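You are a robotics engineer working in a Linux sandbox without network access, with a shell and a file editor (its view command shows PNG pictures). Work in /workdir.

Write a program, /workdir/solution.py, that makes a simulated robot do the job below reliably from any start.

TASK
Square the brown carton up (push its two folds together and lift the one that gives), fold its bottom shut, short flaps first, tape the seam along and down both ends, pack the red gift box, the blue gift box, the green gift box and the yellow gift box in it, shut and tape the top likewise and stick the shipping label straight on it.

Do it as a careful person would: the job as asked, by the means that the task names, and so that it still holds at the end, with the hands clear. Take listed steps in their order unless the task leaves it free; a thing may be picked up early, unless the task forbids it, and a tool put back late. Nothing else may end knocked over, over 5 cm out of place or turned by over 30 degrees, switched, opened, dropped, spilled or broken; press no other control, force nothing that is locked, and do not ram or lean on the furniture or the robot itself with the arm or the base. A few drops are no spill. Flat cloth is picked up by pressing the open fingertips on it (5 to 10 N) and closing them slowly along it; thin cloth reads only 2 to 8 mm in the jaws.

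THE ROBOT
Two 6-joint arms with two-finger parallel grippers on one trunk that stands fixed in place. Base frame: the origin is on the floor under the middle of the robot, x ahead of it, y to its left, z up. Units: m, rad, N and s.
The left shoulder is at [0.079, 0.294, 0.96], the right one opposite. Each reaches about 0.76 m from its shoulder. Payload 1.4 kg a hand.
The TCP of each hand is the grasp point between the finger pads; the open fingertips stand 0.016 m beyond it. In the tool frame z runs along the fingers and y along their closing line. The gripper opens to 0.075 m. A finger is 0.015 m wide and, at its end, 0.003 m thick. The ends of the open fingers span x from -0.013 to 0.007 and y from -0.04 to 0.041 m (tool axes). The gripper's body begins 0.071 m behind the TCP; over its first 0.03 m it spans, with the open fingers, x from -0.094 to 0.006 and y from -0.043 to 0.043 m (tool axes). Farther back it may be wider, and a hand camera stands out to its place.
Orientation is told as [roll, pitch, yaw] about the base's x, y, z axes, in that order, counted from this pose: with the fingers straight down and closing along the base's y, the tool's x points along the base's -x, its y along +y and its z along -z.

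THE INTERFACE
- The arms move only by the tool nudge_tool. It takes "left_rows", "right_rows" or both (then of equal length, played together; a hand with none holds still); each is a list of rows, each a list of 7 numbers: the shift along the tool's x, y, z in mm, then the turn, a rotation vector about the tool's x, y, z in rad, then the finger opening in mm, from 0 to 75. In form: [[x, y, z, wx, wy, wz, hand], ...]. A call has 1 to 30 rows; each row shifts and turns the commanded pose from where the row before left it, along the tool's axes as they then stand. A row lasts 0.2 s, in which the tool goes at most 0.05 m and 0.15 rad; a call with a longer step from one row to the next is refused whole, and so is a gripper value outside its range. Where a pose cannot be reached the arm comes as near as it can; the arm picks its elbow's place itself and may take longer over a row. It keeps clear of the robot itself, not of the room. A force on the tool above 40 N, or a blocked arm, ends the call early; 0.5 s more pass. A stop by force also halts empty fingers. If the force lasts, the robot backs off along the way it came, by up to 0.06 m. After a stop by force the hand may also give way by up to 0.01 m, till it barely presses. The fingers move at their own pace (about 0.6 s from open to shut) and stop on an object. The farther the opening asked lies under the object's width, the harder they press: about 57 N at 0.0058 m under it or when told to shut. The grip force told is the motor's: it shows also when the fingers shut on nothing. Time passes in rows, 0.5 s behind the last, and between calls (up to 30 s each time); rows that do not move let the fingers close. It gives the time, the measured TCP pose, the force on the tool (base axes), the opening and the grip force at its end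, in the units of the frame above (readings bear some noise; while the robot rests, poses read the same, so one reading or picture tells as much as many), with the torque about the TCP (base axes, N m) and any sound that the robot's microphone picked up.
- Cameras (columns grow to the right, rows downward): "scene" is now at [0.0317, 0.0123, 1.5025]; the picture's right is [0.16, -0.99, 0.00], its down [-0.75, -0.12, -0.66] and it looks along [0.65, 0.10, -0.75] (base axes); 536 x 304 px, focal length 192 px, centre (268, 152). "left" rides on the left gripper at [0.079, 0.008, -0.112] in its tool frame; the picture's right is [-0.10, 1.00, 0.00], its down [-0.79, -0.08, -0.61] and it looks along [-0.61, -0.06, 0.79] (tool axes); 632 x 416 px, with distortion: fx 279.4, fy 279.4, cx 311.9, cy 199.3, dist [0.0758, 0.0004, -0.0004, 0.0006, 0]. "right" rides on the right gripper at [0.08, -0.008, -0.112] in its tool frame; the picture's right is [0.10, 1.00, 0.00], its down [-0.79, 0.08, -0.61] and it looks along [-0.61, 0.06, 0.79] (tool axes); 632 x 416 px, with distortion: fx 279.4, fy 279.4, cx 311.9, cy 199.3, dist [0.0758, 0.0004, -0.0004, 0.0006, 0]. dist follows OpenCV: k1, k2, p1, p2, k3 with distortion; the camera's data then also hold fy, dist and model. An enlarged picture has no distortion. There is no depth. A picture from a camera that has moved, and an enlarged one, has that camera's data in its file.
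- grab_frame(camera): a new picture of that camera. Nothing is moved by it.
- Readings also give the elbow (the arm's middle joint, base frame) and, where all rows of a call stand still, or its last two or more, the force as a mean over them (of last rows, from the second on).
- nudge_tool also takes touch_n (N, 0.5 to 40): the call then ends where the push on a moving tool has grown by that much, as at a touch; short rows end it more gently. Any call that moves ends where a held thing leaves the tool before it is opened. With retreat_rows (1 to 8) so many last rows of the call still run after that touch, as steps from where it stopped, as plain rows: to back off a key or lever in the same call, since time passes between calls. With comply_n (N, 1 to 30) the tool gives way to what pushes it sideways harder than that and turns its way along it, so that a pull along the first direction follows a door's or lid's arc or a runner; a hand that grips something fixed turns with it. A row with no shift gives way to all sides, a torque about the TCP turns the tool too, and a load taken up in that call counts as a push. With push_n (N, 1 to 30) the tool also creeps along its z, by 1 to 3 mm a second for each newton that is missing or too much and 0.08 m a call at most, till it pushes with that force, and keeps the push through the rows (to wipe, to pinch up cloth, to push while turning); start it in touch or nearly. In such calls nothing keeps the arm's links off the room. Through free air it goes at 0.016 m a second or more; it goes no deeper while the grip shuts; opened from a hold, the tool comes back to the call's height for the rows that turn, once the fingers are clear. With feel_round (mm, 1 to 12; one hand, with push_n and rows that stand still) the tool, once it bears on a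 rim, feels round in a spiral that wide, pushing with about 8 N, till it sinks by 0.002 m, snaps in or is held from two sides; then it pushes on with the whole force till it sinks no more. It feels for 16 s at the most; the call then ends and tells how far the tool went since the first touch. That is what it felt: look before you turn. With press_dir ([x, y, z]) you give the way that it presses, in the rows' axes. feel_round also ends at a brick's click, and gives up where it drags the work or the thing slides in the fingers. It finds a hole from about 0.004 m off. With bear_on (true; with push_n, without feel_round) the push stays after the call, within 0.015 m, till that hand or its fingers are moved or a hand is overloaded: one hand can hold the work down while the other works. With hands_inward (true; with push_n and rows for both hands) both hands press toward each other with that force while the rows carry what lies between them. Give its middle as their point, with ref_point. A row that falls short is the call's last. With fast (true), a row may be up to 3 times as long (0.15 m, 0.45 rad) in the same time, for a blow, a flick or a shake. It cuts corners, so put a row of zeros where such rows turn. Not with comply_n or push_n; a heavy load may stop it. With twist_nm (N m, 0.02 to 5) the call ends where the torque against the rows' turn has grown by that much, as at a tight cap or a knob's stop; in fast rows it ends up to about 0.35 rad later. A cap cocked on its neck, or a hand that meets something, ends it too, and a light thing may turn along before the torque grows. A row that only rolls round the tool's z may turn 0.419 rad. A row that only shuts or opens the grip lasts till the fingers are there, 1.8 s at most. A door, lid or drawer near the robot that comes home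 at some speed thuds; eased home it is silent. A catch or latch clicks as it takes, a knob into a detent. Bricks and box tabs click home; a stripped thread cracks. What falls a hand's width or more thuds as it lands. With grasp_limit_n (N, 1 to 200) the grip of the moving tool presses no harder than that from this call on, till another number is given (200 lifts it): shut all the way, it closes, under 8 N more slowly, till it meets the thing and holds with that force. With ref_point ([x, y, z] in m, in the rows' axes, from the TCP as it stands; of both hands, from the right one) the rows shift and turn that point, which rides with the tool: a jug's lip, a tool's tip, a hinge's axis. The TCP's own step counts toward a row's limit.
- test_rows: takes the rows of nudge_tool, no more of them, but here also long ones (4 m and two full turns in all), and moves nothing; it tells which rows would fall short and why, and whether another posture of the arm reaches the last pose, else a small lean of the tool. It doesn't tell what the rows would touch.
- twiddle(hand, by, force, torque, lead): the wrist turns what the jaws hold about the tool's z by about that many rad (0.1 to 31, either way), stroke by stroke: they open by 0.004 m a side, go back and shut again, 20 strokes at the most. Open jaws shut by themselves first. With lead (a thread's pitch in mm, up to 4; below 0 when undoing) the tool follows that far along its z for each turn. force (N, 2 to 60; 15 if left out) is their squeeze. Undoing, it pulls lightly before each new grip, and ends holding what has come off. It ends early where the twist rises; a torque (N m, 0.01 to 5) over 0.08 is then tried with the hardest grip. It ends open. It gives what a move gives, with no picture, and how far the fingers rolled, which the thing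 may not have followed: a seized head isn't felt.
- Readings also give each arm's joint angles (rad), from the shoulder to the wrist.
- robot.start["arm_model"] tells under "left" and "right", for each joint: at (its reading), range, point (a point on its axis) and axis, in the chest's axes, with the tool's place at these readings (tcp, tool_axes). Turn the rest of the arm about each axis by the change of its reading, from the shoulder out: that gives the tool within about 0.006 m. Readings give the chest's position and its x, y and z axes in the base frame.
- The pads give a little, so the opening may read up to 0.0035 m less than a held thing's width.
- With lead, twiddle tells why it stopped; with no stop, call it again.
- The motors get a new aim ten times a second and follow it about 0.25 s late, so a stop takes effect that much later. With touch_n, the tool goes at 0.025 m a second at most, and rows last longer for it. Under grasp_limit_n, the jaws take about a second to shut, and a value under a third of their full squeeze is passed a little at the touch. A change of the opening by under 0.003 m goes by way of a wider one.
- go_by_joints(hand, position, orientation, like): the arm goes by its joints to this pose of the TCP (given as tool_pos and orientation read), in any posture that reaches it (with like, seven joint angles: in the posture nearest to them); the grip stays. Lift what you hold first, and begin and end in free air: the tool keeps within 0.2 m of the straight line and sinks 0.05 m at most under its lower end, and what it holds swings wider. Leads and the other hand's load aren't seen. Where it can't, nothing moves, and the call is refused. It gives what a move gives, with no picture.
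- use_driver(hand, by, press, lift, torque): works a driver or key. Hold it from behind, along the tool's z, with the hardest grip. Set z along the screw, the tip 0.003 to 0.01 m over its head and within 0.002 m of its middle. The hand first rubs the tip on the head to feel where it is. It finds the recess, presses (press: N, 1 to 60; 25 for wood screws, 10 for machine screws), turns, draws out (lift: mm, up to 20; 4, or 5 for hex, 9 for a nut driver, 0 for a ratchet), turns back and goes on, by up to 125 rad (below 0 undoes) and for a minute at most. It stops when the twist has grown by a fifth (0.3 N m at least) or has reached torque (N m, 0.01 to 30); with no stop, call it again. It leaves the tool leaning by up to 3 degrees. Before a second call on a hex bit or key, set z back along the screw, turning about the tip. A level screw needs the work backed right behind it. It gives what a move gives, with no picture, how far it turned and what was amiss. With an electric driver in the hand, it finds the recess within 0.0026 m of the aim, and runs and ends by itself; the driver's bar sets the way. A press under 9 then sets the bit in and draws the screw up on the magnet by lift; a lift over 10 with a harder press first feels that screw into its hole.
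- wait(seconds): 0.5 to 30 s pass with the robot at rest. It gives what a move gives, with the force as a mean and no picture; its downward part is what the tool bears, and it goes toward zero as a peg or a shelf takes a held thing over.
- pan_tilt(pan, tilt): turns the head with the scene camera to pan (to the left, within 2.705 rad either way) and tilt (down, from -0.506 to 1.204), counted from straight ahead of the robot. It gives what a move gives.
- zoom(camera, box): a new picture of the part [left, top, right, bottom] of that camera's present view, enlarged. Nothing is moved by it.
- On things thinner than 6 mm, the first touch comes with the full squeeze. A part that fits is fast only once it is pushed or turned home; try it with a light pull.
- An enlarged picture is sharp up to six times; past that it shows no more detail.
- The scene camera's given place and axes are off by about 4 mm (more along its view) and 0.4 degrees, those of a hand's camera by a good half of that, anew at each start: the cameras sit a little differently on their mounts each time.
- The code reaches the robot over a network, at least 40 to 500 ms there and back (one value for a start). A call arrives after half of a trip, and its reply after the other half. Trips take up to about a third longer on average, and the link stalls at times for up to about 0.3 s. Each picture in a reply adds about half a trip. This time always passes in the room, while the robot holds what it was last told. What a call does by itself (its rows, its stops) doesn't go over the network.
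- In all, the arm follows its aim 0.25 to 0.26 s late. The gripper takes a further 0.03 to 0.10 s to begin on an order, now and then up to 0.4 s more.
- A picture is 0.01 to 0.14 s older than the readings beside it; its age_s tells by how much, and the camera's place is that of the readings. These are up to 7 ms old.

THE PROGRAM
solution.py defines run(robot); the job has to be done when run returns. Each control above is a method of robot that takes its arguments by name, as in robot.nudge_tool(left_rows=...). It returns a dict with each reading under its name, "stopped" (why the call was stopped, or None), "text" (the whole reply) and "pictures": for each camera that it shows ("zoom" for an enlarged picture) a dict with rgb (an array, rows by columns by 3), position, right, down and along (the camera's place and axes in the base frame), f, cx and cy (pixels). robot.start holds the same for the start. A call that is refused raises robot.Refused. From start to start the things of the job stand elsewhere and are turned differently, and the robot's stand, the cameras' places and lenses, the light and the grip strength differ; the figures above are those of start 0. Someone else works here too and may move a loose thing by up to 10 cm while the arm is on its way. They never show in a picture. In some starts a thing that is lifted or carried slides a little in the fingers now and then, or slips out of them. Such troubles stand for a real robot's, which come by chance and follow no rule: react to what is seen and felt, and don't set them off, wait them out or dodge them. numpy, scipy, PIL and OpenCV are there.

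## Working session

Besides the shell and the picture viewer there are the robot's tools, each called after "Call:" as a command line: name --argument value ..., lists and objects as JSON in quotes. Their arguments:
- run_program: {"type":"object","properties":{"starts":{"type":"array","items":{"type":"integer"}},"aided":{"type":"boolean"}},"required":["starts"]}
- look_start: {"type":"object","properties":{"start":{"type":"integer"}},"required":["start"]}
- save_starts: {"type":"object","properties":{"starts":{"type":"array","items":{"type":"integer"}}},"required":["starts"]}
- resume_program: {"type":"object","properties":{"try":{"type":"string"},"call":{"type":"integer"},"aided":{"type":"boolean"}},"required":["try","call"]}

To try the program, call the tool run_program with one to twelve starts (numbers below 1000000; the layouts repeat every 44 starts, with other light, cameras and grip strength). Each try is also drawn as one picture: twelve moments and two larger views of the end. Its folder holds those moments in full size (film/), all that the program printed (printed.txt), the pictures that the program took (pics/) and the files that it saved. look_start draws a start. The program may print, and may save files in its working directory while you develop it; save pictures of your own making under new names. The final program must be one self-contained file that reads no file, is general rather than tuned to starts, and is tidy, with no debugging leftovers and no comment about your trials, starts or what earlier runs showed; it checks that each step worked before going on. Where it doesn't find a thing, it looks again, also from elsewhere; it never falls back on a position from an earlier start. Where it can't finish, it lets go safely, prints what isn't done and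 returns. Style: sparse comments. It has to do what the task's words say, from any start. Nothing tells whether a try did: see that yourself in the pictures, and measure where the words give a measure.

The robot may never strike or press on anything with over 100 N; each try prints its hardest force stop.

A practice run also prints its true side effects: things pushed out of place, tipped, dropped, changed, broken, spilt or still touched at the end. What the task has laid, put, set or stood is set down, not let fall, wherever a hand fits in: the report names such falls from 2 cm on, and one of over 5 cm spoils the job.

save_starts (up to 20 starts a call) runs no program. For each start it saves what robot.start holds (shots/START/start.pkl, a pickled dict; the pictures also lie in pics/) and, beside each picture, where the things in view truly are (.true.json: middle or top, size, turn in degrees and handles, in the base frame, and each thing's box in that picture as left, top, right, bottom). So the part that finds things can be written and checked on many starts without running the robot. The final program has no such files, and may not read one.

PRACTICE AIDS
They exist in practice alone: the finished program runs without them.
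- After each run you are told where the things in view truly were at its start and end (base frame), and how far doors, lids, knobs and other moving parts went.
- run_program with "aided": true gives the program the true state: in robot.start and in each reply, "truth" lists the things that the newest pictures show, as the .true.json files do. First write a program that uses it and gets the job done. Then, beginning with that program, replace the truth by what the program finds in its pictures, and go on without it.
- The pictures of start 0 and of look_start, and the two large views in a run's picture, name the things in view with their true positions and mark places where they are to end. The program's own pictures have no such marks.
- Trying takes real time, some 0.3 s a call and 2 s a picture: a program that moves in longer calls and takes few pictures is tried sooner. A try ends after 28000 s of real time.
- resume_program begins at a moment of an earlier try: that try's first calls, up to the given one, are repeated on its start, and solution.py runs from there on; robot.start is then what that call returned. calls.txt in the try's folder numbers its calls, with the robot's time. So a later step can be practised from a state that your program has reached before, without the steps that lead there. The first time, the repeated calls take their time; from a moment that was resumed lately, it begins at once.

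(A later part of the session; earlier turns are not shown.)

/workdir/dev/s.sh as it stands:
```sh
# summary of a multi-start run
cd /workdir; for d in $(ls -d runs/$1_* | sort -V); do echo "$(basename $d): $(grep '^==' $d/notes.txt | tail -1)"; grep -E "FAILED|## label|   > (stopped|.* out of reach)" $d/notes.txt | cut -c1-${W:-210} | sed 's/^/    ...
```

Call:
run_program --starts '[1,9,10,12,16,19,11,14,17,3,18,13]' --aided true

```text
start 1: the program ran to its end; ended at 1202 s after 597 calls; force stops 0; side effects: none; picture: runs/055_start1/film.png
truly, at the start (base frame, m): brown carton middle [0.46, -0.015, 0.742], turned -90.0 degrees; red gift box middle [0.641, 0.076, 0.756], turned -118.0 degrees; brown carton inside top [0.42, -0.015, 0.818], turned -90.0 degrees; blue gift box middle [0.428, 0.309, 0.756], turned 133.0 degrees; green gift box middle [0.363, 0.186, 0.756], turned -14.0 degrees; yellow gift box middle [0.493, 0.156, 0.756], turned -106.0 degrees; shipping label middle [0.68, -0.37, 0.815], turned -90.0 degrees; brown carton back bottom flap middle [0.376, -0.165, 0.751], turned to 0.0 degrees (shut 90.0, open 0.0); brown carton front bottom flap middle [0.376, -0.015, 0.742], turned to 0.0 degrees (shut 90.0, open 0.0); brown carton left bottom flap middle [0.38, 0.02, 0.748], turned to 0.0 degrees (shut 90.0, open 0.0); brown carton back wall middle [0.46, -0.165, 0.751], turned to 178.0 degrees (shut 90.0, open 0.0); brown carton left wall middle [0.46, 0.02, 0.748], turned to 2.0 degrees (shut 90.0, open 0.0); brown carton back top flap middle [0.544, -0.165, 0.751], turned to 0.0 degrees (shut 90.0, open 0.0); brown carton front top flap middle [0.544, -0.015, 0.742], turned to 0.0 degrees (shut 90.0, open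 0.0); brown carton left top flap middle [0.54, 0.02, 0.748], turned to 0.0 degrees (shut 90.0, open 0.0)
truly, at the end (base frame, m): brown carton middle [0.374, 0.07, 0.787], turned 20.0 degrees; yellow gift box middle [0.415, 0.04, 0.762], turned -67.0 degrees; shipping label middle [0.413, -0.025, 0.835], turned -70.0 degrees
truly, parts that move: brown carton back bottom flap turns from 90 (shut) to 0 (open) degrees: 0 at the start, 0 to 90.3 on the way, 90 at the end; brown carton front bottom flap turns from 90 (shut) to 0 (open) degrees: 0 at the start, -0.4 to 90.3 on the way, 90 at the end; brown carton left bottom flap turns from 90 (shut) to 0 (open) degrees: 0 at the start, 0 to 134.3 on the way, 89.7 at the end; brown carton back wall turns from 90 (shut) to 0 (open) degrees: 178 at the start, 45 to 178 on the way, 92.6 at the end; brown carton left wall turns from 90 (shut) to 0 (open) degrees: 2 at the start, 2 to 135 on the way, 87.4 at the end; brown carton back top flap turns from 90 (shut) to 0 (open) degrees: 0 at the start, -1.5 to 90.3 on the way, 90.1 at the end; brown carton front top flap turns from 90 (shut) to 0 (open) degrees: 0 at the start, -3.5 to 90.3 on the way, 90.2 at the end; brown carton left top flap turns from 90 (shut) to 0 (open) degrees: 0 at the start, -2.4 to 121.5 on the way, 89.9 at the end

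start 9: the program ran to its end; ended at 1172 s after 557 calls; force stops 0; side effects: none; picture: runs/055_start9/film.png
truly, at the start (base frame, m): brown carton middle [0.483, -0.001, 0.742], turned -87.0 degrees; red gift box middle [0.443, 0.246, 0.756], turned -106.0 degrees; brown carton inside top [0.444, -0.003, 0.818], turned -87.0 degrees; blue gift box middle [0.365, 0.346, 0.756], turned -105.0 degrees; green gift box middle [0.62, 0.217, 0.756], turned -6.0 degrees; yellow gift box middle [0.533, 0.431, 0.756], turned 75.0 degrees; shipping label middle [0.68, -0.32, 0.815], turned -90.0 degrees; brown carton front bottom flap middle [0.4, -0.005, 0.742], turned to 0.0 degrees (shut 90.0, open 0.0); brown carton left bottom flap middle [0.402, 0.03, 0.748], turned to 0.0 degrees (shut 90.0, open 0.0); brown carton back bottom flap middle [0.407, -0.155, 0.751], turned to 0.0 degrees (shut 90.0, open 0.0); brown carton left wall middle [0.482, 0.034, 0.748], turned to 2.0 degrees (shut 90.0, open 0.0); brown carton back wall middle [0.491, -0.15, 0.751], turned to 178.0 degrees (shut 90.0, open 0.0); brown carton left top flap middle [0.561, 0.038, 0.748], turned to 0.0 degrees (shut 90.0, open 0.0); brown carton front top flap middle [0.567, 0.003, 0.742], turned to 0.0 degrees (shut 90.0, open 0.0); brown carton back top flap middle [0.574, -0.146, 0.751], turned to 0.0 degrees (shut 90.0, open 0.0)
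truly, at the end (base frame, m): brown carton middle [0.373, 0.076, 0.787], turned 20.0 degrees; yellow gift box middle [0.414, 0.044, 0.762], turned -68.0 degrees; shipping label middle [0.413, -0.022, 0.835], turned -70.0 degrees; red tape gun middle [0.482, -0.431, 0.769], turned 10.0 degrees
truly, parts that move: brown carton front bottom flap turns from 90 (shut) to 0 (open) degrees: 0 at the start, -0.6 to 90.3 on the way, 90 at the end; brown carton left bottom flap turns from 90 (shut) to 0 (open) degrees: 0 at the start, 0 to 133.3 on the way, 89.7 at the end; brown carton back bottom flap turns from 90 (shut) to 0 (open) degrees: 0 at the start, -0.1 to 90.3 on the way, 90 at the end; brown carton left wall turns from 90 (shut) to 0 (open) degrees: 2 at the start, 2 to 135 on the way, 88.6 at the end; brown carton back wall turns from 90 (shut) to 0 (open) degrees: 178 at the start, 45 to 178 on the way, 91.4 at the end; brown carton left top flap turns from 90 (shut) to 0 (open) degrees: 0 at the start, -2 to 121.5 on the way, 89.9 at the end; brown carton front top flap turns from 90 (shut) to 0 (open) degrees: 0 at the start, -2.7 to 90.3 on the way, 90.2 at the end; brown carton back top flap turns from 90 (shut) to 0 (open) degrees: 0 at the start, -1 to 90.3 on the way, 90.2 at the end

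start 10: the program ran to its end; ended at 1154 s after 540 calls; force stops 0; side effects: none; picture: runs/055_start10/film.png
truly, at the start (base frame, m): brown carton middle [0.465, 0.049, 0.742], turned -85.0 degrees; red gift box middle [0.64, 0.001, 0.756], turned -116.0 degrees; brown carton inside top [0.426, 0.046, 0.818], turned -85.0 degrees; blue gift box middle [0.421, 0.474, 0.756], turned -180.0 degrees; green gift box middle [0.504, 0.344, 0.756], turned -174.0 degrees; yellow gift box middle [0.407, 0.236, 0.756], turned -54.0 degrees; brown carton back bottom flap middle [0.394, -0.107, 0.751], turned to 0.0 degrees (shut 90.0, open 0.0); brown carton front bottom flap middle [0.382, 0.042, 0.742], turned to 0.0 degrees (shut 90.0, open 0.0); brown carton left bottom flap middle [0.383, 0.078, 0.748], turned to 0.0 degrees (shut 90.0, open 0.0); brown carton back wall middle [0.478, -0.1, 0.751], turned to 178.0 degrees (shut 90.0, open 0.0); brown carton left wall middle [0.463, 0.084, 0.748], turned to 2.0 degrees (shut 90.0, open 0.0); brown carton back top flap middle [0.561, -0.093, 0.751], turned to 0.0 degrees (shut 90.0, open 0.0); brown carton front top flap middle [0.549, 0.056, 0.742], turned to 0.0 degrees (shut 90.0, open 0.0); brown carton left top flap middle [0.542, 0.091, 0.748], turned to 0.0 degrees (shut 90.0, open 0.0)
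truly, at the end (base frame, m): brown carton middle [0.382, 0.076, 0.787], turned 21.0 degrees; yellow gift box middle [0.427, 0.044, 0.762], turned 113.0 degrees; shipping label middle [0.424, -0.022, 0.835], turned -69.0 degrees; red tape gun middle [0.439, -0.429, 0.769], turned -6.0 degrees
truly, parts that move: brown carton back bottom flap turns from 90 (shut) to 0 (open) degrees: 0 at the start, 0 to 90.3 on the way, 90 at the end; brown carton front bottom flap turns from 90 (shut) to 0 (open) degrees: 0 at the start, -0.2 to 90.3 on the way, 90 at the end; brown carton left bottom flap turns from 90 (shut) to 0 (open) degrees: 0 at the start, 0 to 131.3 on the way, 89.7 at the end; brown carton back wall turns from 90 (shut) to 0 (open) degrees: 178 at the start, 45 to 178 on the way, 92.4 at the end; brown carton left wall turns from 90 (shut) to 0 (open) degrees: 2 at the start, 2 to 135 on the way, 87.6 at the end; brown carton back top flap turns from 90 (shut) to 0 (open) degrees: 0 at the start, -1.4 to 90.3 on the way, 90.2 at the end; brown carton front top flap turns from 90 (shut) to 0 (open) degrees: 0 at the start, -2.7 to 90.3 on the way, 90.2 at the end; brown carton left top flap turns from 90 (shut) to 0 (open) degrees: 0 at the start, -2.2 to 120.3 on the way, 89.9 at the end

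start 12: the program ran to its end; ended at 1212 s after 583 calls; force stops 0; side effects: none; picture: runs/055_start12/film.png
truly, at the start (base frame, m): brown carton middle [0.395, 0.011, 0.742], turned -54.0 degrees; red gift box middle [0.597, 0.286, 0.756], turned -5.0 degrees; brown carton inside top [0.363, -0.012, 0.818], turned -54.0 degrees; blue gift box middle [0.408, 0.386, 0.756], turned 61.0 degrees; green gift box middle [0.578, 0.137, 0.756], turned -175.0 degrees; yellow gift box middle [0.453, 0.242, 0.756], turned 13.0 degrees; shipping label middle [0.705, -0.258, 0.815], turned -104.0 degrees; brown carton front bottom flap middle [0.327, -0.038, 0.742], turned to 0.0 degrees (shut 90.0, open 0.0); brown carton left bottom flap middle [0.31, -0.007, 0.748], turned to 0.0 degrees (shut 90.0, open 0.0); brown carton back bottom flap middle [0.415, -0.159, 0.751], turned to 0.0 degrees (shut 90.0, open 0.0); brown carton left wall middle [0.375, 0.04, 0.748], turned to 2.0 degrees (shut 90.0, open 0.0); brown carton back wall middle [0.483, -0.11, 0.751], turned to 178.0 degrees (shut 90.0, open 0.0); brown carton left top flap middle [0.439, 0.087, 0.748], turned to 0.0 degrees (shut 90.0, open 0.0); brown carton front top flap middle [0.463, 0.061, 0.742], turned to 0.0 degrees (shut 90.0, open 0.0); brown carton back top flap middle [0.551, -0.061, 0.751], turned to 0.0 degrees (shut 90.0, open 0.0)
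truly, at the end (base frame, m): brown carton middle [0.375, 0.071, 0.787], turned 21.0 degrees; yellow gift box middle [0.416, 0.038, 0.762], turned -68.0 degrees; shipping label middle [0.416, -0.023, 0.835], turned -69.0 degrees
truly, parts that move: brown carton front bottom flap turns from 90 (shut) to 0 (open) degrees: 0 at the start, -0.5 to 90.3 on the way, 90 at the end; brown carton left bottom flap turns from 90 (shut) to 0 (open) degrees: 0 at the start, 0 to 133.3 on the way, 89.7 at the end; brown carton back bottom flap turns from 90 (shut) to 0 (open) degrees: 0 at the start, 0 to 90.3 on the way, 90 at the end; brown carton left wall turns from 90 (shut) to 0 (open) degrees: 2 at the start, 2 to 135 on the way, 88.1 at the end; brown carton back wall turns from 90 (shut) to 0 (open) degrees: 178 at the start, 45 to 178 on the way, 91.9 at the end; brown carton left top flap turns from 90 (shut) to 0 (open) degrees: 0 at the start, -2.2 to 118.8 on the way, 90 at the end; brown carton front top flap turns from 90 (shut) to 0 (open) degrees: 0 at the start, -3.2 to 90.3 on the way, 90.2 at the end; brown carton back top flap turns from 90 (shut) to 0 (open) degrees: 0 at the start, -1.9 to 90.3 on the way, 90.3 at the end

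start 16: the program ran to its end; ended at 1229 s after 590 calls; force stops 0; side effects: none; picture: runs/055_start16/film.png
truly, at the start (base frame, m): brown carton middle [0.374, 0.057, 0.742], turned -14.0 degrees; red gift box middle [0.616, 0.304, 0.756], turned -86.0 degrees; brown carton inside top [0.364, 0.019, 0.818], turned -14.0 degrees; blue gift box middle [0.339, 0.305, 0.756], turned 81.0 degrees; green gift box middle [0.501, 0.222, 0.756], turned -14.0 degrees; yellow gift box middle [0.52, 0.392, 0.756], turned 78.0 degrees; shipping label middle [0.717, -0.185, 0.815], turned -100.0 degrees; brown carton left bottom flap middle [0.32, -0.011, 0.748], turned to 0.0 degrees (shut 90.0, open 0.0); brown carton front bottom flap middle [0.353, -0.024, 0.742], turned to 0.0 degrees (shut 90.0, open 0.0); brown carton left wall middle [0.34, 0.066, 0.748], turned to 2.0 degrees (shut 90.0, open 0.0); brown carton left top flap middle [0.36, 0.144, 0.748], turned to 0.0 degrees (shut 90.0, open 0.0); brown carton front top flap middle [0.395, 0.139, 0.742], turned to 0.0 degrees (shut 90.0, open 0.0); brown carton back bottom flap middle [0.499, -0.061, 0.751], turned to 0.0 degrees (shut 90.0, open 0.0); brown carton back wall middle [0.519, 0.02, 0.751], turned to 178.0 degrees (shut 90.0, open 0.0); brown carton back top flap middle [0.54, 0.101, 0.751], turned to 0.0 degrees (shut 90.0, open 0.0); red tape gun middle [0.493, -0.259, 0.769], turned 25.0 degrees
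truly, at the end (base frame, m): brown carton middle [0.372, 0.077, 0.787], turned 22.0 degrees; yellow gift box middle [0.412, 0.049, 0.762], turned -67.0 degrees; shipping label middle [0.415, -0.018, 0.835], turned -67.0 degrees
truly, parts that move: brown carton left bottom flap turns from 90 (shut) to 0 (open) degrees: 0 at the start, 0 to 131.2 on the way, 89.7 at the end; brown carton front bottom flap turns from 90 (shut) to 0 (open) degrees: 0 at the start, -0.5 to 90.3 on the way, 90 at the end; brown carton left wall turns from 90 (shut) to 0 (open) degrees: 2 at the start, 2 to 135 on the way, 88.1 at the end; brown carton left top flap turns from 90 (shut) to 0 (open) degrees: 0 at the start, -1.6 to 123.7 on the way, 89.9 at the end; brown carton front top flap turns from 90 (shut) to 0 (open) degrees: 0 at the start, -1.8 to 90.3 on the way, 90.2 at the end; brown carton back bottom flap turns from 90 (shut) to 0 (open) degrees: 0 at the start, 0 to 90.3 on the way, 90 at the end; brown carton back wall turns from 90 (shut) to 0 (open) degrees: 178 at the start, 45 to 178 on the way, 91.9 at the end; brown carton back top flap turns from 90 (shut) to 0 (open) degrees: 0 at the start, -1.5 to 90.3 on the way, 90.2 at the end

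start 19: the program ran to its end; ended at 1071 s after 524 calls; force stops 0; side effects: none; picture: runs/055_start19/film.png
truly, at the start (base frame, m): brown carton middle [0.452, 0.032, 0.742], turned -59.0 degrees; red gift box middle [0.376, 0.362, 0.756], turned 80.0 degrees; brown carton inside top [0.418, 0.012, 0.818], turned -59.0 degrees; blue gift box middle [0.423, 0.517, 0.756], turned -86.0 degrees; green gift box middle [0.584, 0.3, 0.756], turned 147.0 degrees; yellow gift box middle [0.56, 0.471, 0.756], turned -171.0 degrees; shipping label middle [0.696, -0.289, 0.815], turned -84.0 degrees; brown carton left bottom flap middle [0.365, 0.021, 0.748], turned to 0.0 degrees (shut 90.0, open 0.0); brown carton front bottom flap middle [0.379, -0.011, 0.742], turned to 0.0 degrees (shut 90.0, open 0.0); brown carton left wall middle [0.434, 0.062, 0.748], turned to 2.0 degrees (shut 90.0, open 0.0); brown carton back bottom flap middle [0.456, -0.14, 0.751], turned to 0.0 degrees (shut 90.0, open 0.0); brown carton left top flap middle [0.502, 0.103, 0.748], turned to 0.0 degrees (shut 90.0, open 0.0); brown carton front top flap middle [0.524, 0.074, 0.742], turned to 0.0 degrees (shut 90.0, open 0.0); brown carton back wall middle [0.528, -0.097, 0.751], turned to 178.0 degrees (shut 90.0, open 0.0); brown carton back top flap middle [0.6, -0.055, 0.751], turned to 0.0 degrees (shut 90.0, open 0.0)
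truly, at the end (base frame, m): brown carton middle [0.378, 0.077, 0.787], turned 21.0 degrees; yellow gift box middle [0.423, 0.047, 0.762], turned 113.0 degrees; shipping label middle [0.417, -0.018, 0.835], turned -70.0 degrees; red tape gun middle [0.471, -0.431, 0.769], turned 10.0 degrees
truly, parts that move: brown carton left bottom flap turns from 90 (shut) to 0 (open) degrees: 0 at the start, 0 to 130.7 on the way, 89.7 at the end; brown carton front bottom flap turns from 90 (shut) to 0 (open) degrees: 0 at the start, 0 to 90.3 on the way, 90 at the end; brown carton left wall turns from 90 (shut) to 0 (open) degrees: 2 at the start, 2 to 135 on the way, 87.5 at the end; brown carton back bottom flap turns from 90 (shut) to 0 (open) degrees: 0 at the start, 0 to 90.3 on the way, 90 at the end; brown carton left top flap turns from 90 (shut) to 0 (open) degrees: 0 at the start, -2.5 to 117.9 on the way, 89.9 at the end; brown carton front top flap turns from 90 (shut) to 0 (open) degrees: 0 at the start, -2.8 to 90.3 on the way, 90.2 at the end; brown carton back wall turns from 90 (shut) to 0 (open) degrees: 178 at the start, 45 to 178 on the way, 92.5 at the end; brown carton back top flap turns from 90 (shut) to 0 (open) degrees: 0 at the start, -1.6 to 90.3 on the way, 90.2 at the end

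start 11: the program ran to its end; ended at 775 s after 454 calls; force stops 0; side effects: none; picture: runs/055_start11/film.png
truly, at the start (base frame, m): brown carton middle [0.419, 0.139, 0.742], turned -79.0 degrees; red gift box middle [0.342, 0.477, 0.756], turned 157.0 degrees; brown carton inside top [0.381, 0.132, 0.818], turned -79.0 degrees; blue gift box middle [0.198, 0.501, 0.756], turned 155.0 degrees; green gift box middle [0.359, 0.362, 0.756], turned 118.0 degrees; yellow gift box middle [0.518, 0.314, 0.756], turned 89.0 degrees; shipping label middle [0.555, -0.182, 0.815], turned -108.0 degrees; brown carton back bottom flap middle [0.365, -0.024, 0.751], turned to 0.0 degrees (shut 90.0, open 0.0); brown carton front bottom flap middle [0.337, 0.124, 0.742], turned to 0.0 degrees (shut 90.0, open 0.0); brown carton left bottom flap middle [0.334, 0.159, 0.748], turned to 0.0 degrees (shut 90.0, open 0.0); brown carton back wall middle [0.447, -0.008, 0.751], turned to 178.0 degrees (shut 90.0, open 0.0); brown carton left wall middle [0.413, 0.174, 0.748], turned to 2.0 degrees (shut 90.0, open 0.0); brown carton back top flap middle [0.53, 0.008, 0.751], turned to 0.0 degrees (shut 90.0, open 0.0); brown carton front top flap middle [0.502, 0.155, 0.742], turned to 0.0 degrees (shut 90.0, open 0.0); brown carton left top flap middle [0.491, 0.189, 0.748], turned to 0.0 degrees (shut 90.0, open 0.0); label feeder middle [0.58, -0.19, 0.777], turned -108.0 degrees
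truly, at the end (base frame, m): brown carton middle [0.406, 0.208, 0.742], turned -90.0 degrees; red gift box middle [0.367, 0.534, 0.756], turned 158.0 degrees; brown carton inside top [0.367, 0.208, 0.818], turned -90.0 degrees; blue gift box middle [0.444, 0.42, 0.756], turned 90.0 degrees; green gift box middle [0.501, 0.524, 0.756], turned 60.0 degrees; yellow gift box middle [0.281, 0.433, 0.756], turned 90.0 degrees; shipping label middle [0.555, -0.182, 0.815], turned -108.0 degrees; brown carton left bottom flap middle [0.326, 0.258, 0.79], turned to 1.1 degrees (shut 90.0, open 0.0); brown carton left wall middle [0.406, 0.259, 0.791], turned to 37.2 degrees (shut 90.0, open 0.0); red tape gun middle [0.342, -0.362, 0.769], turned 2.0 degrees; brown carton left top flap middle [0.486, 0.26, 0.791], turned to 0.0 degrees (shut 90.0, open 0.0); brown carton back bottom flap middle [0.323, 0.088, 0.836], turned to 0.0 degrees (shut 90.0, open 0.0); brown carton back wall middle [0.407, 0.088, 0.836], turned to 142.8 degrees (shut 90.0, open 0.0)
truly, parts that move: brown carton back bottom flap turns from 90 (shut) to 0 (open) degrees: 0 at the start, 0 to 0 on the way, 0 at the end; brown carton front bottom flap turns from 90 (shut) to 0 (open) degrees: 0 at the start, 0 to 0.1 on the way, 0 at the end; brown carton left bottom flap turns from 90 (shut) to 0 (open) degrees: 0 at the start, 0 to 1.2 on the way, 1.1 at the end; brown carton back wall turns from 90 (shut) to 0 (open) degrees: 178 at the start, 45 to 178 on the way, 142.8 at the end; brown carton left wall turns from 90 (shut) to 0 (open) degrees: 2 at the start, 2 to 135 on the way, 37.2 at the end; brown carton back top flap turns from 90 (shut) to 0 (open) degrees: 0 at the start, 0 to 0 on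 the way, 0 at the end; brown carton front top flap turns from 90 (shut) to 0 (open) degrees: 0 at the start, 0 to 0 on the way, 0 at the end; brown carton left top flap turns from 90 (shut) to 0 (open) degrees: 0 at the start, 0 to 0 on the way, 0 at the end
Could not turn the bottom's seam toward the robot: the carton is not to be seen.
Could not turn the bottom's seam toward the robot: the carton is not to be seen.
Could not turn the bottom's seam toward the robot: the carton is not to be seen.
GAVE UP at 5

start 14: the program ran to its end; ended at 1352 s after 577 calls; force stops 1, the hardest at 40 N; side effects: none; picture: runs/055_start14/film.png
truly, at the start (base frame, m): brown carton middle [0.358, -0.017, 0.742], turned -113.0 degrees; red gift box middle [0.251, 0.195, 0.756], turned -155.0 degrees; brown carton inside top [0.322, -0.001, 0.818], turned -113.0 degrees; blue gift box middle [0.261, 0.391, 0.756], turned 46.0 degrees; green gift box middle [0.402, 0.288, 0.756], turned 61.0 degrees; yellow gift box middle [0.535, 0.324, 0.756], turned 74.0 degrees; shipping label middle [0.671, -0.269, 0.815], turned -92.0 degrees; brown carton front bottom flap middle [0.281, 0.017, 0.742], turned to 0.0 degrees (shut 90.0, open 0.0); brown carton back bottom flap middle [0.222, -0.121, 0.751], turned to 0.0 degrees (shut 90.0, open 0.0); brown carton left bottom flap middle [0.299, 0.047, 0.748], turned to 0.0 degrees (shut 90.0, open 0.0); brown carton back wall middle [0.299, -0.154, 0.751], turned to 178.0 degrees (shut 90.0, open 0.0); brown carton left wall middle [0.372, 0.016, 0.748], turned to 2.0 degrees (shut 90.0, open 0.0); brown carton front top flap middle [0.435, -0.05, 0.742], turned to 0.0 degrees (shut 90.0, open 0.0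); brown carton back top flap middle [0.375, -0.187, 0.751], turned to 0.0 degrees (shut 90.0, open 0.0); brown carton left top flap middle [0.446, -0.016, 0.748], turned to 0.0 degrees (shut 90.0, open 0.0)
truly, at the end (base frame, m): brown carton middle [0.384, 0.076, 0.787], turned 20.0 degrees; yellow gift box middle [0.425, 0.046, 0.762], turned -68.0 degrees; shipping label middle [0.423, -0.022, 0.835], turned -70.0 degrees; red tape gun middle [0.471, -0.459, 0.769], turned 2.0 degrees
truly, parts that move: brown carton front bottom flap turns from 90 (shut) to 0 (open) degrees: 0 at the start, -0.6 to 90 on the way, 90 at the end; brown carton back bottom flap turns from 90 (shut) to 0 (open) degrees: 0 at the start, 0 to 90.3 on the way, 90 at the end; brown carton left bottom flap turns from 90 (shut) to 0 (open) degrees: 0 at the start, 0 to 135.3 on the way, 89.7 at the end; brown carton back wall turns from 90 (shut) to 0 (open) degrees: 178 at the start, 45 to 178 on the way, 92.4 at the end; brown carton left wall turns from 90 (shut) to 0 (open) degrees: 2 at the start, 2 to 135 on the way, 87.6 at the end; brown carton front top flap turns from 90 (shut) to 0 (open) degrees: 0 at the start, -2.6 to 89.6 on the way, 89.6 at the end; brown carton back top flap turns from 90 (shut) to 0 (open) degrees: 0 at the start, -1.3 to 90.3 on the way, 89.7 at the end; brown carton left top flap turns from 90 (shut) to 0 (open) degrees: 0 at the start, -1.7 to 119 on the way, 89.7 at the end
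Could not make room: a move was stopped (stopped in row 2 (left hand): the force on the tool passed its limit at 40 N (the readings are from after the stop); the commanded pose is now the measured one).

start 17: the program ran to its end; ended at 1226 s after 596 calls; force stops 0; side effects: none; picture: runs/055_start17/film.png
truly, at the start (base frame, m): brown carton middle [0.419, -0.135, 0.742], turned -70.0 degrees; red gift box middle [0.566, 0.156, 0.756], turned -67.0 degrees; brown carton inside top [0.382, -0.148, 0.818], turned -70.0 degrees; blue gift box middle [0.446, 0.224, 0.756], turned 6.0 degrees; green gift box middle [0.331, 0.236, 0.756], turned -166.0 degrees; yellow gift box middle [0.432, 0.063, 0.756], turned -154.0 degrees; shipping label middle [0.645, -0.384, 0.815], turned -97.0 degrees; brown carton left bottom flap middle [0.332, -0.13, 0.748], turned to 0.0 degrees (shut 90.0, open 0.0); brown carton front bottom flap middle [0.341, -0.164, 0.742], turned to 0.0 degrees (shut 90.0, open 0.0); brown carton left wall middle [0.407, -0.102, 0.748], turned to 2.0 degrees (shut 90.0, open 0.0); brown carton back bottom flap middle [0.393, -0.304, 0.751], turned to 0.0 degrees (shut 90.0, open 0.0); brown carton back wall middle [0.472, -0.275, 0.751], turned to 178.0 degrees (shut 90.0, open 0.0); brown carton left top flap middle [0.482, -0.074, 0.748], turned to 0.0 degrees (shut 90.0, open 0.0); brown carton front top flap middle [0.498, -0.105, 0.742], turned to 0.0 degrees (shut 90.0, open 0.0); brown carton back top flap middle [0.55, -0.246, 0.751], turned to 0.0 degrees (shut 90.0, open 0.0)
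truly, at the end (base frame, m): brown carton middle [0.369, 0.078, 0.787], turned 22.0 degrees; blue gift box middle [0.335, 0.017, 0.763], turned -67.0 degrees; yellow gift box middle [0.413, 0.048, 0.762], turned 113.0 degrees; shipping label middle [0.414, -0.014, 0.835], turned -67.0 degrees
truly, parts that move: brown carton left bottom flap turns from 90 (shut) to 0 (open) degrees: 0 at the start, 0 to 135.8 on the way, 89.7 at the end; brown carton front bottom flap turns from 90 (shut) to 0 (open) degrees: 0 at the start, -0.5 to 90.3 on the way, 90 at the end; brown carton left wall turns from 90 (shut) to 0 (open) degrees: 2 at the start, 2 to 135 on the way, 87.4 at the end; brown carton back bottom flap turns from 90 (shut) to 0 (open) degrees: 0 at the start, 0 to 90.3 on the way, 90 at the end; brown carton back wall turns from 90 (shut) to 0 (open) degrees: 178 at the start, 45 to 178 on the way, 92.6 at the end; brown carton left top flap turns from 90 (shut) to 0 (open) degrees: 0 at the start, -1.4 to 118.2 on the way, 90 at the end; brown carton front top flap turns from 90 (shut) to 0 (open) degrees: 0 at the start, -2.4 to 90.3 on the way, 90.2 at the end; brown carton back top flap turns from 90 (shut) to 0 (open) degrees: 0 at the start, -2.3 to 90.3 on the way, 90.3 at the end

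start 3: the program ran to its end; ended at 1228 s after 551 calls; force stops 0; side effects: none; picture: runs/055_start3/film.png
truly, at the start (base frame, m): red gift box middle [0.39, 0.347, 0.756], turned -70.0 degrees; brown carton inside top [0.47, -0.015, 0.818], turned -90.0 degrees; blue gift box middle [0.49, 0.346, 0.756], turned -169.0 degrees; green gift box middle [0.702, 0.083, 0.756], turned 136.0 degrees; yellow gift box middle [0.57, 0.179, 0.756], turned -36.0 degrees; shipping label middle [0.73, -0.37, 0.815], turned -90.0 degrees; brown carton left bottom flap middle [0.43, 0.02, 0.748], turned to 0.0 degrees (shut 90.0, open 0.0); brown carton back bottom flap middle [0.426, -0.165, 0.751], turned to 0.0 degrees (shut 90.0, open 0.0); brown carton front bottom flap middle [0.426, -0.015, 0.742], turned to 0.0 degrees (shut 90.0, open 0.0); brown carton right bottom flap middle [0.43, -0.2, 0.744], turned to -0.0 degrees (shut 90.0, open 0.0); brown carton left wall middle [0.51, 0.02, 0.748], turned to 2.0 degrees (shut 90.0, open 0.0); brown carton back wall middle [0.51, -0.165, 0.751], turned to 178.0 degrees (shut 90.0, open 0.0); brown carton left top flap middle [0.59, 0.02, 0.748], turned to 0.0 degrees (shut 90.0, open 0.0); brown carton front top flap middle [0.594, -0.015, 0.742], turned to 0.0 degrees (shut 90.0, open 0.0); brown carton back top flap middle [0.594, -0.165, 0.751], turned to 0.0 degrees (shut 90.0, open 0.0)
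truly, at the end (base frame, m): brown carton middle [0.376, 0.081, 0.787], turned 23.0 degrees; yellow gift box middle [0.416, 0.052, 0.762], turned -66.0 degrees; shipping label middle [0.418, -0.011, 0.835], turned -67.0 degrees
truly, parts that move: brown carton left bottom flap turns from 90 (shut) to 0 (open) degrees: 0 at the start, 0 to 133.7 on the way, 89.7 at the end; brown carton back bottom flap turns from 90 (shut) to 0 (open) degrees: 0 at the start, 0 to 90.3 on the way, 90 at the end; brown carton front bottom flap turns from 90 (shut) to 0 (open) degrees: 0 at the start, 0 to 90.2 on the way, 90 at the end; brown carton right bottom flap turns from 90 (shut) to 0 (open) degrees: -0 at the start, -0 to 134.6 on the way, 89.7 at the end; brown carton left wall turns from 90 (shut) to 0 (open) degrees: 2 at the start, 2 to 135 on the way, 89.6 at the end; brown carton back wall turns from 90 (shut) to 0 (open) degrees: 178 at the start, 45 to 178 on the way, 90.4 at the end; brown carton left top flap turns from 90 (shut) to 0 (open) degrees: 0 at the start, -2.2 to 121.4 on the way, 89.9 at the end; brown carton front top flap turns from 90 (shut) to 0 (open) degrees: 0 at the start, -2.7 to 90.3 on the way, 90.2 at the end

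start 18: the program crashed; ended at 293 s after 170 calls; force stops 0; side effects: none; picture: runs/055_start18/film.png
truly, at the start (base frame, m): brown carton middle [0.439, -0.082, 0.742], turned -66.0 degrees; red gift box middle [0.575, 0.373, 0.756], turned 149.0 degrees; brown carton inside top [0.403, -0.097, 0.818], turned -66.0 degrees; blue gift box middle [0.401, 0.245, 0.756], turned 33.0 degrees; green gift box middle [0.677, 0.068, 0.756], turned 125.0 degrees; yellow gift box middle [0.508, 0.123, 0.756], turned -36.0 degrees; shipping label middle [0.749, -0.417, 0.815], turned -74.0 degrees; brown carton front bottom flap middle [0.362, -0.115, 0.742], turned to 0.0 degrees (shut 90.0, open 0.0); brown carton left bottom flap middle [0.352, -0.082, 0.748], turned to 0.0 degrees (shut 90.0, open 0.0); brown carton back bottom flap middle [0.422, -0.252, 0.751], turned to 0.0 degrees (shut 90.0, open 0.0); brown carton left wall middle [0.425, -0.049, 0.748], turned to 2.0 degrees (shut 90.0, open 0.0); brown carton back wall middle [0.499, -0.219, 0.751], turned to 178.0 degrees (shut 90.0, open 0.0); brown carton front top flap middle [0.516, -0.048, 0.742], turned to 0.0 degrees (shut 90.0, open 0.0); brown carton left top flap middle [0.498, -0.017, 0.748], turned to 0.0 degrees (shut 90.0, open 0.0); brown carton back top flap middle [0.576, -0.185, 0.751], turned to 0.0 degrees (shut 90.0, open 0.0); red tape gun middle [0.518, -0.532, 0.769], turned -3.0 degrees
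truly, at the end (base frame, m): brown carton middle [0.431, 0.095, 0.742], turned -100.0 degrees; red gift box middle [0.575, 0.373, 0.756], turned 149.0 degrees; brown carton inside top [0.392, 0.102, 0.818], turned -100.0 degrees; blue gift box middle [0.345, 0.411, 0.756], turned 90.0 degrees; green gift box middle [0.467, 0.412, 0.756], turned 89.0 degrees; yellow gift box middle [0.343, 0.309, 0.756], turned -91.0 degrees; shipping label middle [0.749, -0.417, 0.815], turned -74.0 degrees; brown carton left bottom flap middle [0.36, 0.153, 0.781], turned to 0.0 degrees (shut 90.0, open 0.0)
truly, parts that move: brown carton front bottom flap turns from 90 (shut) to 0 (open) degrees: 0 at the start, 0 to 0.1 on the way, 0 at the end; brown carton left bottom flap turns from 90 (shut) to 0 (open) degrees: 0 at the start, 0 to 0 on the way, 0 at the end; brown carton back bottom flap turns from 90 (shut) to 0 (open) degrees: 0 at the start, 0 to 0 on the way, 0 at the end; brown carton left wall turns from 90 (shut) to 0 (open) degrees: 2 at the start, 2 to 91.2 on the way, 28.1 at the end; brown carton back wall turns from 90 (shut) to 0 (open) degrees: 178 at the start, 88.8 to 178 on the way, 151.9 at the end; brown carton front top flap turns from 90 (shut) to 0 (open) degrees: 0 at the start, 0 to 0.4 on the way, 0.4 at the end; brown carton left top flap turns from 90 (shut) to 0 (open) degrees: 0 at the start, 0 to 0 on the way, 0 at the end; brown carton back top flap turns from 90 (shut) to 0 (open) degrees: 0 at the start, 0 to 0 on the way, 0 at the end
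Traceback (most recent call last):
  File "solution.py", line 1901, in run
    if not job.attempt(name, noted, TRIES): job.attempt("let go", job.withdraw, 1); print('GAVE UP at', k); return
           ~~~~~~~~~~~^^^^^^^^^^^^^^^^^^^^
  File "solution.py", line 1805, in attempt
    step()
    ~~~~^^
  File "solution.py", line 1897, in noted
    try: step()
         ~~~~^^
  File "solution.py", line 1762, in <lambda>
    return [(f"fold the {end}'s short flaps", lambda: self.crease_short_flaps(bend)),
                                                      ~~~~~~~~~~~~~~~~~~~~~~~^^^^^^
  File "solution.py", line 1342, in crease_short_flaps
    self.find_box()
    ~~~~~~~~~~~~~^^
  File "solution.py", line 1934, in fb
    ok=_fb(s,*a,**k); T=true_box(SPY.last.get('truth',[]))
  File "solution.py", line 934, in find_box
    found = self.find("carton", lambda view: carton_in(view, self.box, self.upper, self.lower), "card", self.box[2, 3], 0.27)
  File "solution.py", line 1939, in ff
    T=_f(s,name,*a,**k)
  File "solution.py", line 908, in find
    found = next((T for p in spots[:6] if (T := finder(self.eyes.zoom(p, size))) is not None), None)
  File "solution.py", line 908, in <genexpr>
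    found = next((T for p in spots[:6] if (T := finder(self.eyes.zoom(p, size))) is not None), None)
                                                ~~~~~~^^^^^^^^^^^^^^^^^^^^^^^^^
  File "solution.py", line 934, in <lambda>
    found = self.find("carton", lambda view: carton_in(view, self.box, self.upper, self.lower), "card", self.box[2, 3], 0.27)
                                             ~~~~~~~~~^^^^^^^^^^^^^^^^^^^^^^^^^^^^^^^^^^^^^^^^
  File "solution.py", line 701, in carton_in
    model = view.on_level(patches(view.cover(apply(T, carton_parts(upper, lower))))[0][:, 0], T[2, 3])
                          ~~~~~~~~~~~~~~~~~~~~~~~~~~~~~~~~~~~~~~~~~~~~~~~~~~~~~~~~~^^^
IndexError: list index out of range

start 13: the program ran to its end; ended at 1296 s after 580 calls; force stops 0; side effects: none; picture: runs/055_start13/film.png
truly, at the start (base frame, m): brown carton middle [0.322, -0.05, 0.742], turned -84.0 degrees; red gift box middle [0.496, -0.046, 0.756], turned 135.0 degrees; brown carton inside top [0.282, -0.054, 0.818], turned -84.0 degrees; blue gift box middle [0.364, 0.355, 0.756], turned -178.0 degrees; green gift box middle [0.253, 0.146, 0.756], turned -178.0 degrees; yellow gift box middle [0.399, 0.221, 0.756], turned -74.0 degrees; shipping label middle [0.633, -0.345, 0.815], turned -125.0 degrees; brown carton left wall middle [0.318, -0.015, 0.748], turned to 2.0 degrees (shut 90.0, open 0.0); brown carton back wall middle [0.337, -0.199, 0.751], turned to 178.0 degrees (shut 90.0, open 0.0); brown carton front bottom flap middle [0.238, -0.058, 0.742], turned to 0.0 degrees (shut 90.0, open 0.0); brown carton left bottom flap middle [0.239, -0.023, 0.748], turned to 0.0 degrees (shut 90.0, open 0.0); brown carton back bottom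 flap middle [0.253, -0.207, 0.751], turned to 0.0 degrees (shut 90.0, open 0.0); brown carton front top flap middle [0.405, -0.042, 0.742], turned to 0.0 degrees (shut 90.0, open 0.0); brown carton left top flap middle [0.398, -0.007, 0.748], turned to 0.0 degrees (shut 90.0, open 0.0); brown carton back top flap middle [0.42, -0.191, 0.751], turned to 0.0 degrees (shut 90.0, open 0.0); leaflet middle [0.681, -0.019, 0.873], turned -85.0 degrees
truly, at the end (base frame, m): brown carton middle [0.368, 0.073, 0.787], turned 21.0 degrees; yellow gift box middle [0.406, 0.043, 0.762], turned 113.0 degrees; shipping label middle [0.406, -0.02, 0.835], turned -68.0 degrees; red tape gun middle [0.364, -0.444, 0.769], turned 29.0 degrees
truly, parts that move: brown carton left wall turns from 90 (shut) to 0 (open) degrees: 2 at the start, 2 to 135 on the way, 88.4 at the end; brown carton back wall turns from 90 (shut) to 0 (open) degrees: 178 at the start, 45 to 178 on the way, 91.6 at the end; brown carton front bottom flap turns from 90 (shut) to 0 (open) degrees: 0 at the start, 0 to 90.3 on the way, 90 at the end; brown carton left bottom flap turns from 90 (shut) to 0 (open) degrees: 0 at the start, 0 to 131.7 on the way, 89.7 at the end; brown carton back bottom flap turns from 90 (shut) to 0 (open) degrees: 0 at the start, 0 to 90.3 on the way, 90 at the end; brown carton front top flap turns from 90 (shut) to 0 (open) degrees: 0 at the start, -2.7 to 90.3 on the way, 90.2 at the end; brown carton left top flap turns from 90 (shut) to 0 (open) degrees: 0 at the start, -2 to 115.9 on the way, 89.9 at the end; brown carton back top flap turns from 90 (shut) to 0 (open) degrees: 0 at the start, -1.5 to 90.3 on the way, 90.2 at the end
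```

```bash
cd /workdir; bash dev/s.sh 055 | cut -c1-220; cat dev/n.sh; awk '/^== 2/,/^== 5/' runs/055_start18/notes.txt | cut -c1-190 | tail -48
```

```text
055_start1: == end @597 1202s
        > stopped in row 9 (left hand): the held thing left the tool; the commanded pose is now the measured one
        > stopped in row 4 (left hand): the held thing left the tool; the commanded pose is now the measured one
055_start3: == end @551 1228s
055_start9: == end @557 1172s
055_start10: == end @540 1154s
        > left hand out of reach, approached as far as the arm can: row 1 (row 1: the arm can't take that pose from this posture; short by 0.0 m and 0.07 rad)
055_start11: == 5 turn the bottom's seam toward the robot @189 388s
     FAILED turn the bottom's seam toward the robot Trouble('the carton is not to be seen') turn_along:1338 turn_box:1332 fb:1934 find_box:934 ff:1939 find:912
     FAILED turn the bottom's seam toward the robot Trouble('the carton is not to be seen') turn_along:1338 turn_box:1332 fb:1934 find_box:934 ff:1939 find:912
     FAILED turn the bottom's seam toward the robot Trouble('the carton is not to be seen') turn_along:1338 turn_box:1332 fb:1934 find_box:934 ff:1939 find:912
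055_start12: == end @583 1212s
055_start13: == end @580 1296s
055_start14: == end @577 1352s
        > stopped in row 2 (left hand): the force on the tool passed its limit at 40 N (the readings are from after the stop); the commanded pose is now the measured one
     FAILED make room Trouble('a move was stopped (stopped in row 2 (left hand): the force on the tool passed its limit at 40 N (the readings are from after the stop); the commanded pose is now the measured one)') c
055_start16: == end @590 1228s
055_start17: == end @596 1226s
055_start18: == 4 fold the bottom's short flaps @163 288s
     FAILED fold the bottom's short flaps IndexError('list index out of range') <lambda>:1762 crease_short_flaps:1342 fb:1934 find_box:934 ff:1939 find:908 <genexpr>:908 <lambda>:934 carton_in:701
055_start19: == end @524 1071s
# n.sh from-pattern [to-pattern] [run]
cd /workdir; R=$(ls -d runs/${3:-*}* | tail -1); sed -n "/${1:-.}/,/${2:-NEVER}/p" $R/notes.txt | grep -v "${X:-NEVER}" | sed 's/ t\[[-0-9 ]*\]\($\| [a-z]\)/&/; s/t180 //; s/run_roller/run/; s/fly_roller/fly/' | cut -c1-${W:-170}
== 2 square the carton @111 179s
   found carton (469 -145 740) 24
 #113 bring_flat:1180 l(442 -45 771) e(-8 7 -9) F(0 1 1) w0 r(480 -239 776) e(-9 -2 -5) F(1 -0 2) w0 B(467 -146 748) y-56 t70 w2
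 #114 bring_flat:1181 l(443 -47 754) e(-6 5 -1) F(-1 3 6) w0 r(482 -239 756) e(-7 -2 0) F(-2 -2 10) w0 B(467 -146 748) y-56 t70 w2
 #115 bring_flat:1183 l(440 -36 753) e(2 -2 -1) F(2 -3 2) w0 r(473 -230 756) e(1 -3 -0) F(3 -3 3) w0 B(461 -138 748) y-57 t70 w2
 #116 bring_flat:1183 l(433 -19 753) e(0 0 -2) F(4 -3 2) w0 r(459 -215 756) e(2 -2 0) F(4 -2 4) w0 B(451 -124 748) y-59 t70 w2
 #117 bring_flat:1183 l(433 -6 753) e(0 1 -2) F(4 -3 2) w0 r(445 -204 756) e(3 -3 -0) F(4 -2 3) w0 B(444 -113 748) y117 t70 w2
 #118 bring_flat:1183 l(432 6 753) e(0 2 -2) F(3 -3 3) w0 r(429 -193 755) e(4 -4 -0) F(4 -2 2) w0 B(436 -103 748) y113 t70 w2
 #119 bring_flat:1183 l(433 18 753) e(1 3 -2) F(3 -3 3) w0 r(412 -180 754) e(5 -5 -0) F(4 -1 3) w0 B(427 -92 748) y108 t70 w2
 #120 bring_flat:1183 l(434 30 753) e(1 5 -2) F(2 -2 4) w0 r(392 -164 754) e(3 -4 -0) F(5 -1 2) w0 B(418 -80 748) y102 t70 w2
 #121 bring_flat:1184 l(443 22 785) e(3 -1 -0) F(-0 0 -1) w0 r(405 -163 785) e(5 -0 1) F(0 -0 -2) w0 B(423 -88 733) y104 t65 w2
 #122 park:898 l(349 361 1163) e(4 1 -1) F(1 -1 -2) w0 r(346 -361 1165) e(1 -1 0) F(0 0 -2) w0 
   found carton (417 -80 740) 2
 #124 raise_fold:1202 l(408 126 759) e(-3 3 -6) F(-0 0 -1) w0 r(419 -286 759) e(-4 0 -6) F(0 -0 -0) w11 B(419 -88 735) y96 t81 w2
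 #125 raise_fold:1203 l(407 126 741) e(-4 3 1) F(-1 2 8) w0 r(421 -287 744) e(-2 -0 2) F(0 -1 9) w11 B(419 -88 735) y96 t81 w2
 #126 raise_fold:1205 l(411 106 742) e(-0 -0 -1) F(-4 2 2) w0 r(423 -273 745) e(-0 0 1) F(3 -3 -0) w11 B(419 -88 735) y96 t81 w2
 #127 raise_fold:1207 l(411 107 739) e(-0 1 -2) F(-3 2 14) w0 B(419 -88 735) y96 t81 w2
 #128 raise_fold:1208 l(411 107 739) e(-0 1 -2) F(-3 5 14) w0 r(422 -271 746) e(-1 2 1) F(3 -8 0) w11 B(419 -88 735) y96 t81 w2
 #129 raise_fold:1211 l(411 105 740) e(-0 -1 -1) F(-3 17 16) w0 r(420 -265 746) e(-3 7 2) F(2 -20 0) w10 B(419 -87 735) y95 t81 w2
 #130 raise_fold:1213 l(412 105 740) e(0 -1 -1) F(-3 12 15) w0 r(418 -259 784) e(-5 4 -3) F(2 -16 1) w10 B(418 -83 757) y93 t85 w17
 #131 raise_fold:1213 l(412 108 738) e(1 1 -2) F(-1 3 16) w0 r(418 -206 861) e(-3 -9 3) F(0 -6 4) w11 B(417 -55 801) y91 t89 w54
 #132 raise_fold:1213 l(412 108 738) e(1 2 -3) F(-3 2 15) w0 r(415 -121 888) e(-3 3 12) F(-3 -2 4) w11 B(416 -9 820) y91 t90 w91
 #133 overbend:1221 l(411 202 927) e(2 1 -3) F(1 -1 -1) w0 B(423 -22 777) y93 t87 w32
 #134 overbend:1222 l(413 14 919) e(-1 2 -3) F(-5 2 -1) w0 r(416 -62 863) e(-1 -1 -3) F(-4 -1 -0) w11 B(423 -22 777) y93 t87 w32
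 #135 overbend:1223 l(413 29 864) e(-1 2 -3) F(4 -1 -0) w0 B(423 -22 777) y93 t87 w32
 #136 overbend:1224 r(423 -222 880) e(2 -3 -0) F(-3 0 0) w11 B(423 -22 777) y93 t87 w32
 #137 overbend:1225 l(409 60 834) e(-4 1 -4) F(-1 -1 2) w0 B(423 -22 777) y93 t87 w32
 #138 overbend:1226 l(417 -17 927) e(2 2 -2) F(0 -1 -2) w0 B(423 -22 777) y93 t87 w32
 #139 park:898 l(348 360 1163) e(2 -0 -1) F(1 -1 1) w0 r(346 -362 1162) e(1 -2 -2) F(1 0 4) w11 
   box True (474 -50 818) 94 c91 (0 0 -1 0) | 
== 3 stand it bottom up @146 254s
 #147 roll:1288 l(460 107 810) e(-4 4 -8) F(-1 1 2) w55 r(482 -204 814) e(-2 -1 -5) F(-2 -0 1) w55 B(422 -19 784) y89 t94 w32
 #148 roll:1289 l(473 72 824) e(7 5 6) F(-2 2 4) w55 r(477 -170 812) e(-4 -4 -7) F(-0 -2 2) w55 B(428 -13 779) y86 t94 w28
 #149 roll:1290 l(457 32 843) e(-9 -34 25) F(-1 2 3) w55 r(451 -132 817) e(-30 34 -1) F(-0 -1 -1) w55 B(426 11 782) y79 t95 w24
 #150 roll:1291 l(419 62 895) e(-1 -34 16) F(-4 -1 1) w55 r(419 -100 895) e(-1 37 16) F(-4 1 0) w55 B(417 20 771) y77 t95 w28
 #151 roll:1292 l(418 68 876) e(-2 -28 15) F(-0 -0 1) w55 r(415 -102 877) e(-5 35 16) F(-0 0 1) w55 B(417 20 771) y77 t95 w28
 #152 roll:1293 l(420 80 864) e(0 -16 7) F(-2 -0 1) w55 r(417 -114 866) e(-3 22 9) F(-1 1 1) w55 B(420 30 779) y78 t94 w28
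 #153 roll:1294 l(420 92 859) e(0 -4 -2) F(-1 -1 -1) w55 r(417 -128 860) e(-3 9 -1) F(-1 1 -1) w55 B(420 30 779) y78 t94 w28
 #154 roll:1295 l(421 133 859) e(1 -1 -2) F(-4 -2 1) w55 r(421 -175 859) e(1 -1 -2) F(-4 0 1) w55 B(420 30 779) y78 t94 w28
 #157 park:898 l(346 360 1162) e(1 0 -3) F(1 1 2) w55 r(347 -360 1161) e(1 -0 -3) F(1 -0 2) w55 
   box True (340 24 861) 81 c90 (-0 -0 -1 3) | 
== 4 fold the bottom's short flaps @163 288s
FAILED fold the bottom's short flaps IndexError('list index out of range') <lambda>:1762 crease_short_flaps:1342 fb:1934 find_box:934 ff:1939 find:908 <genexpr>:908 <lambda>:934 carton_in:70
```

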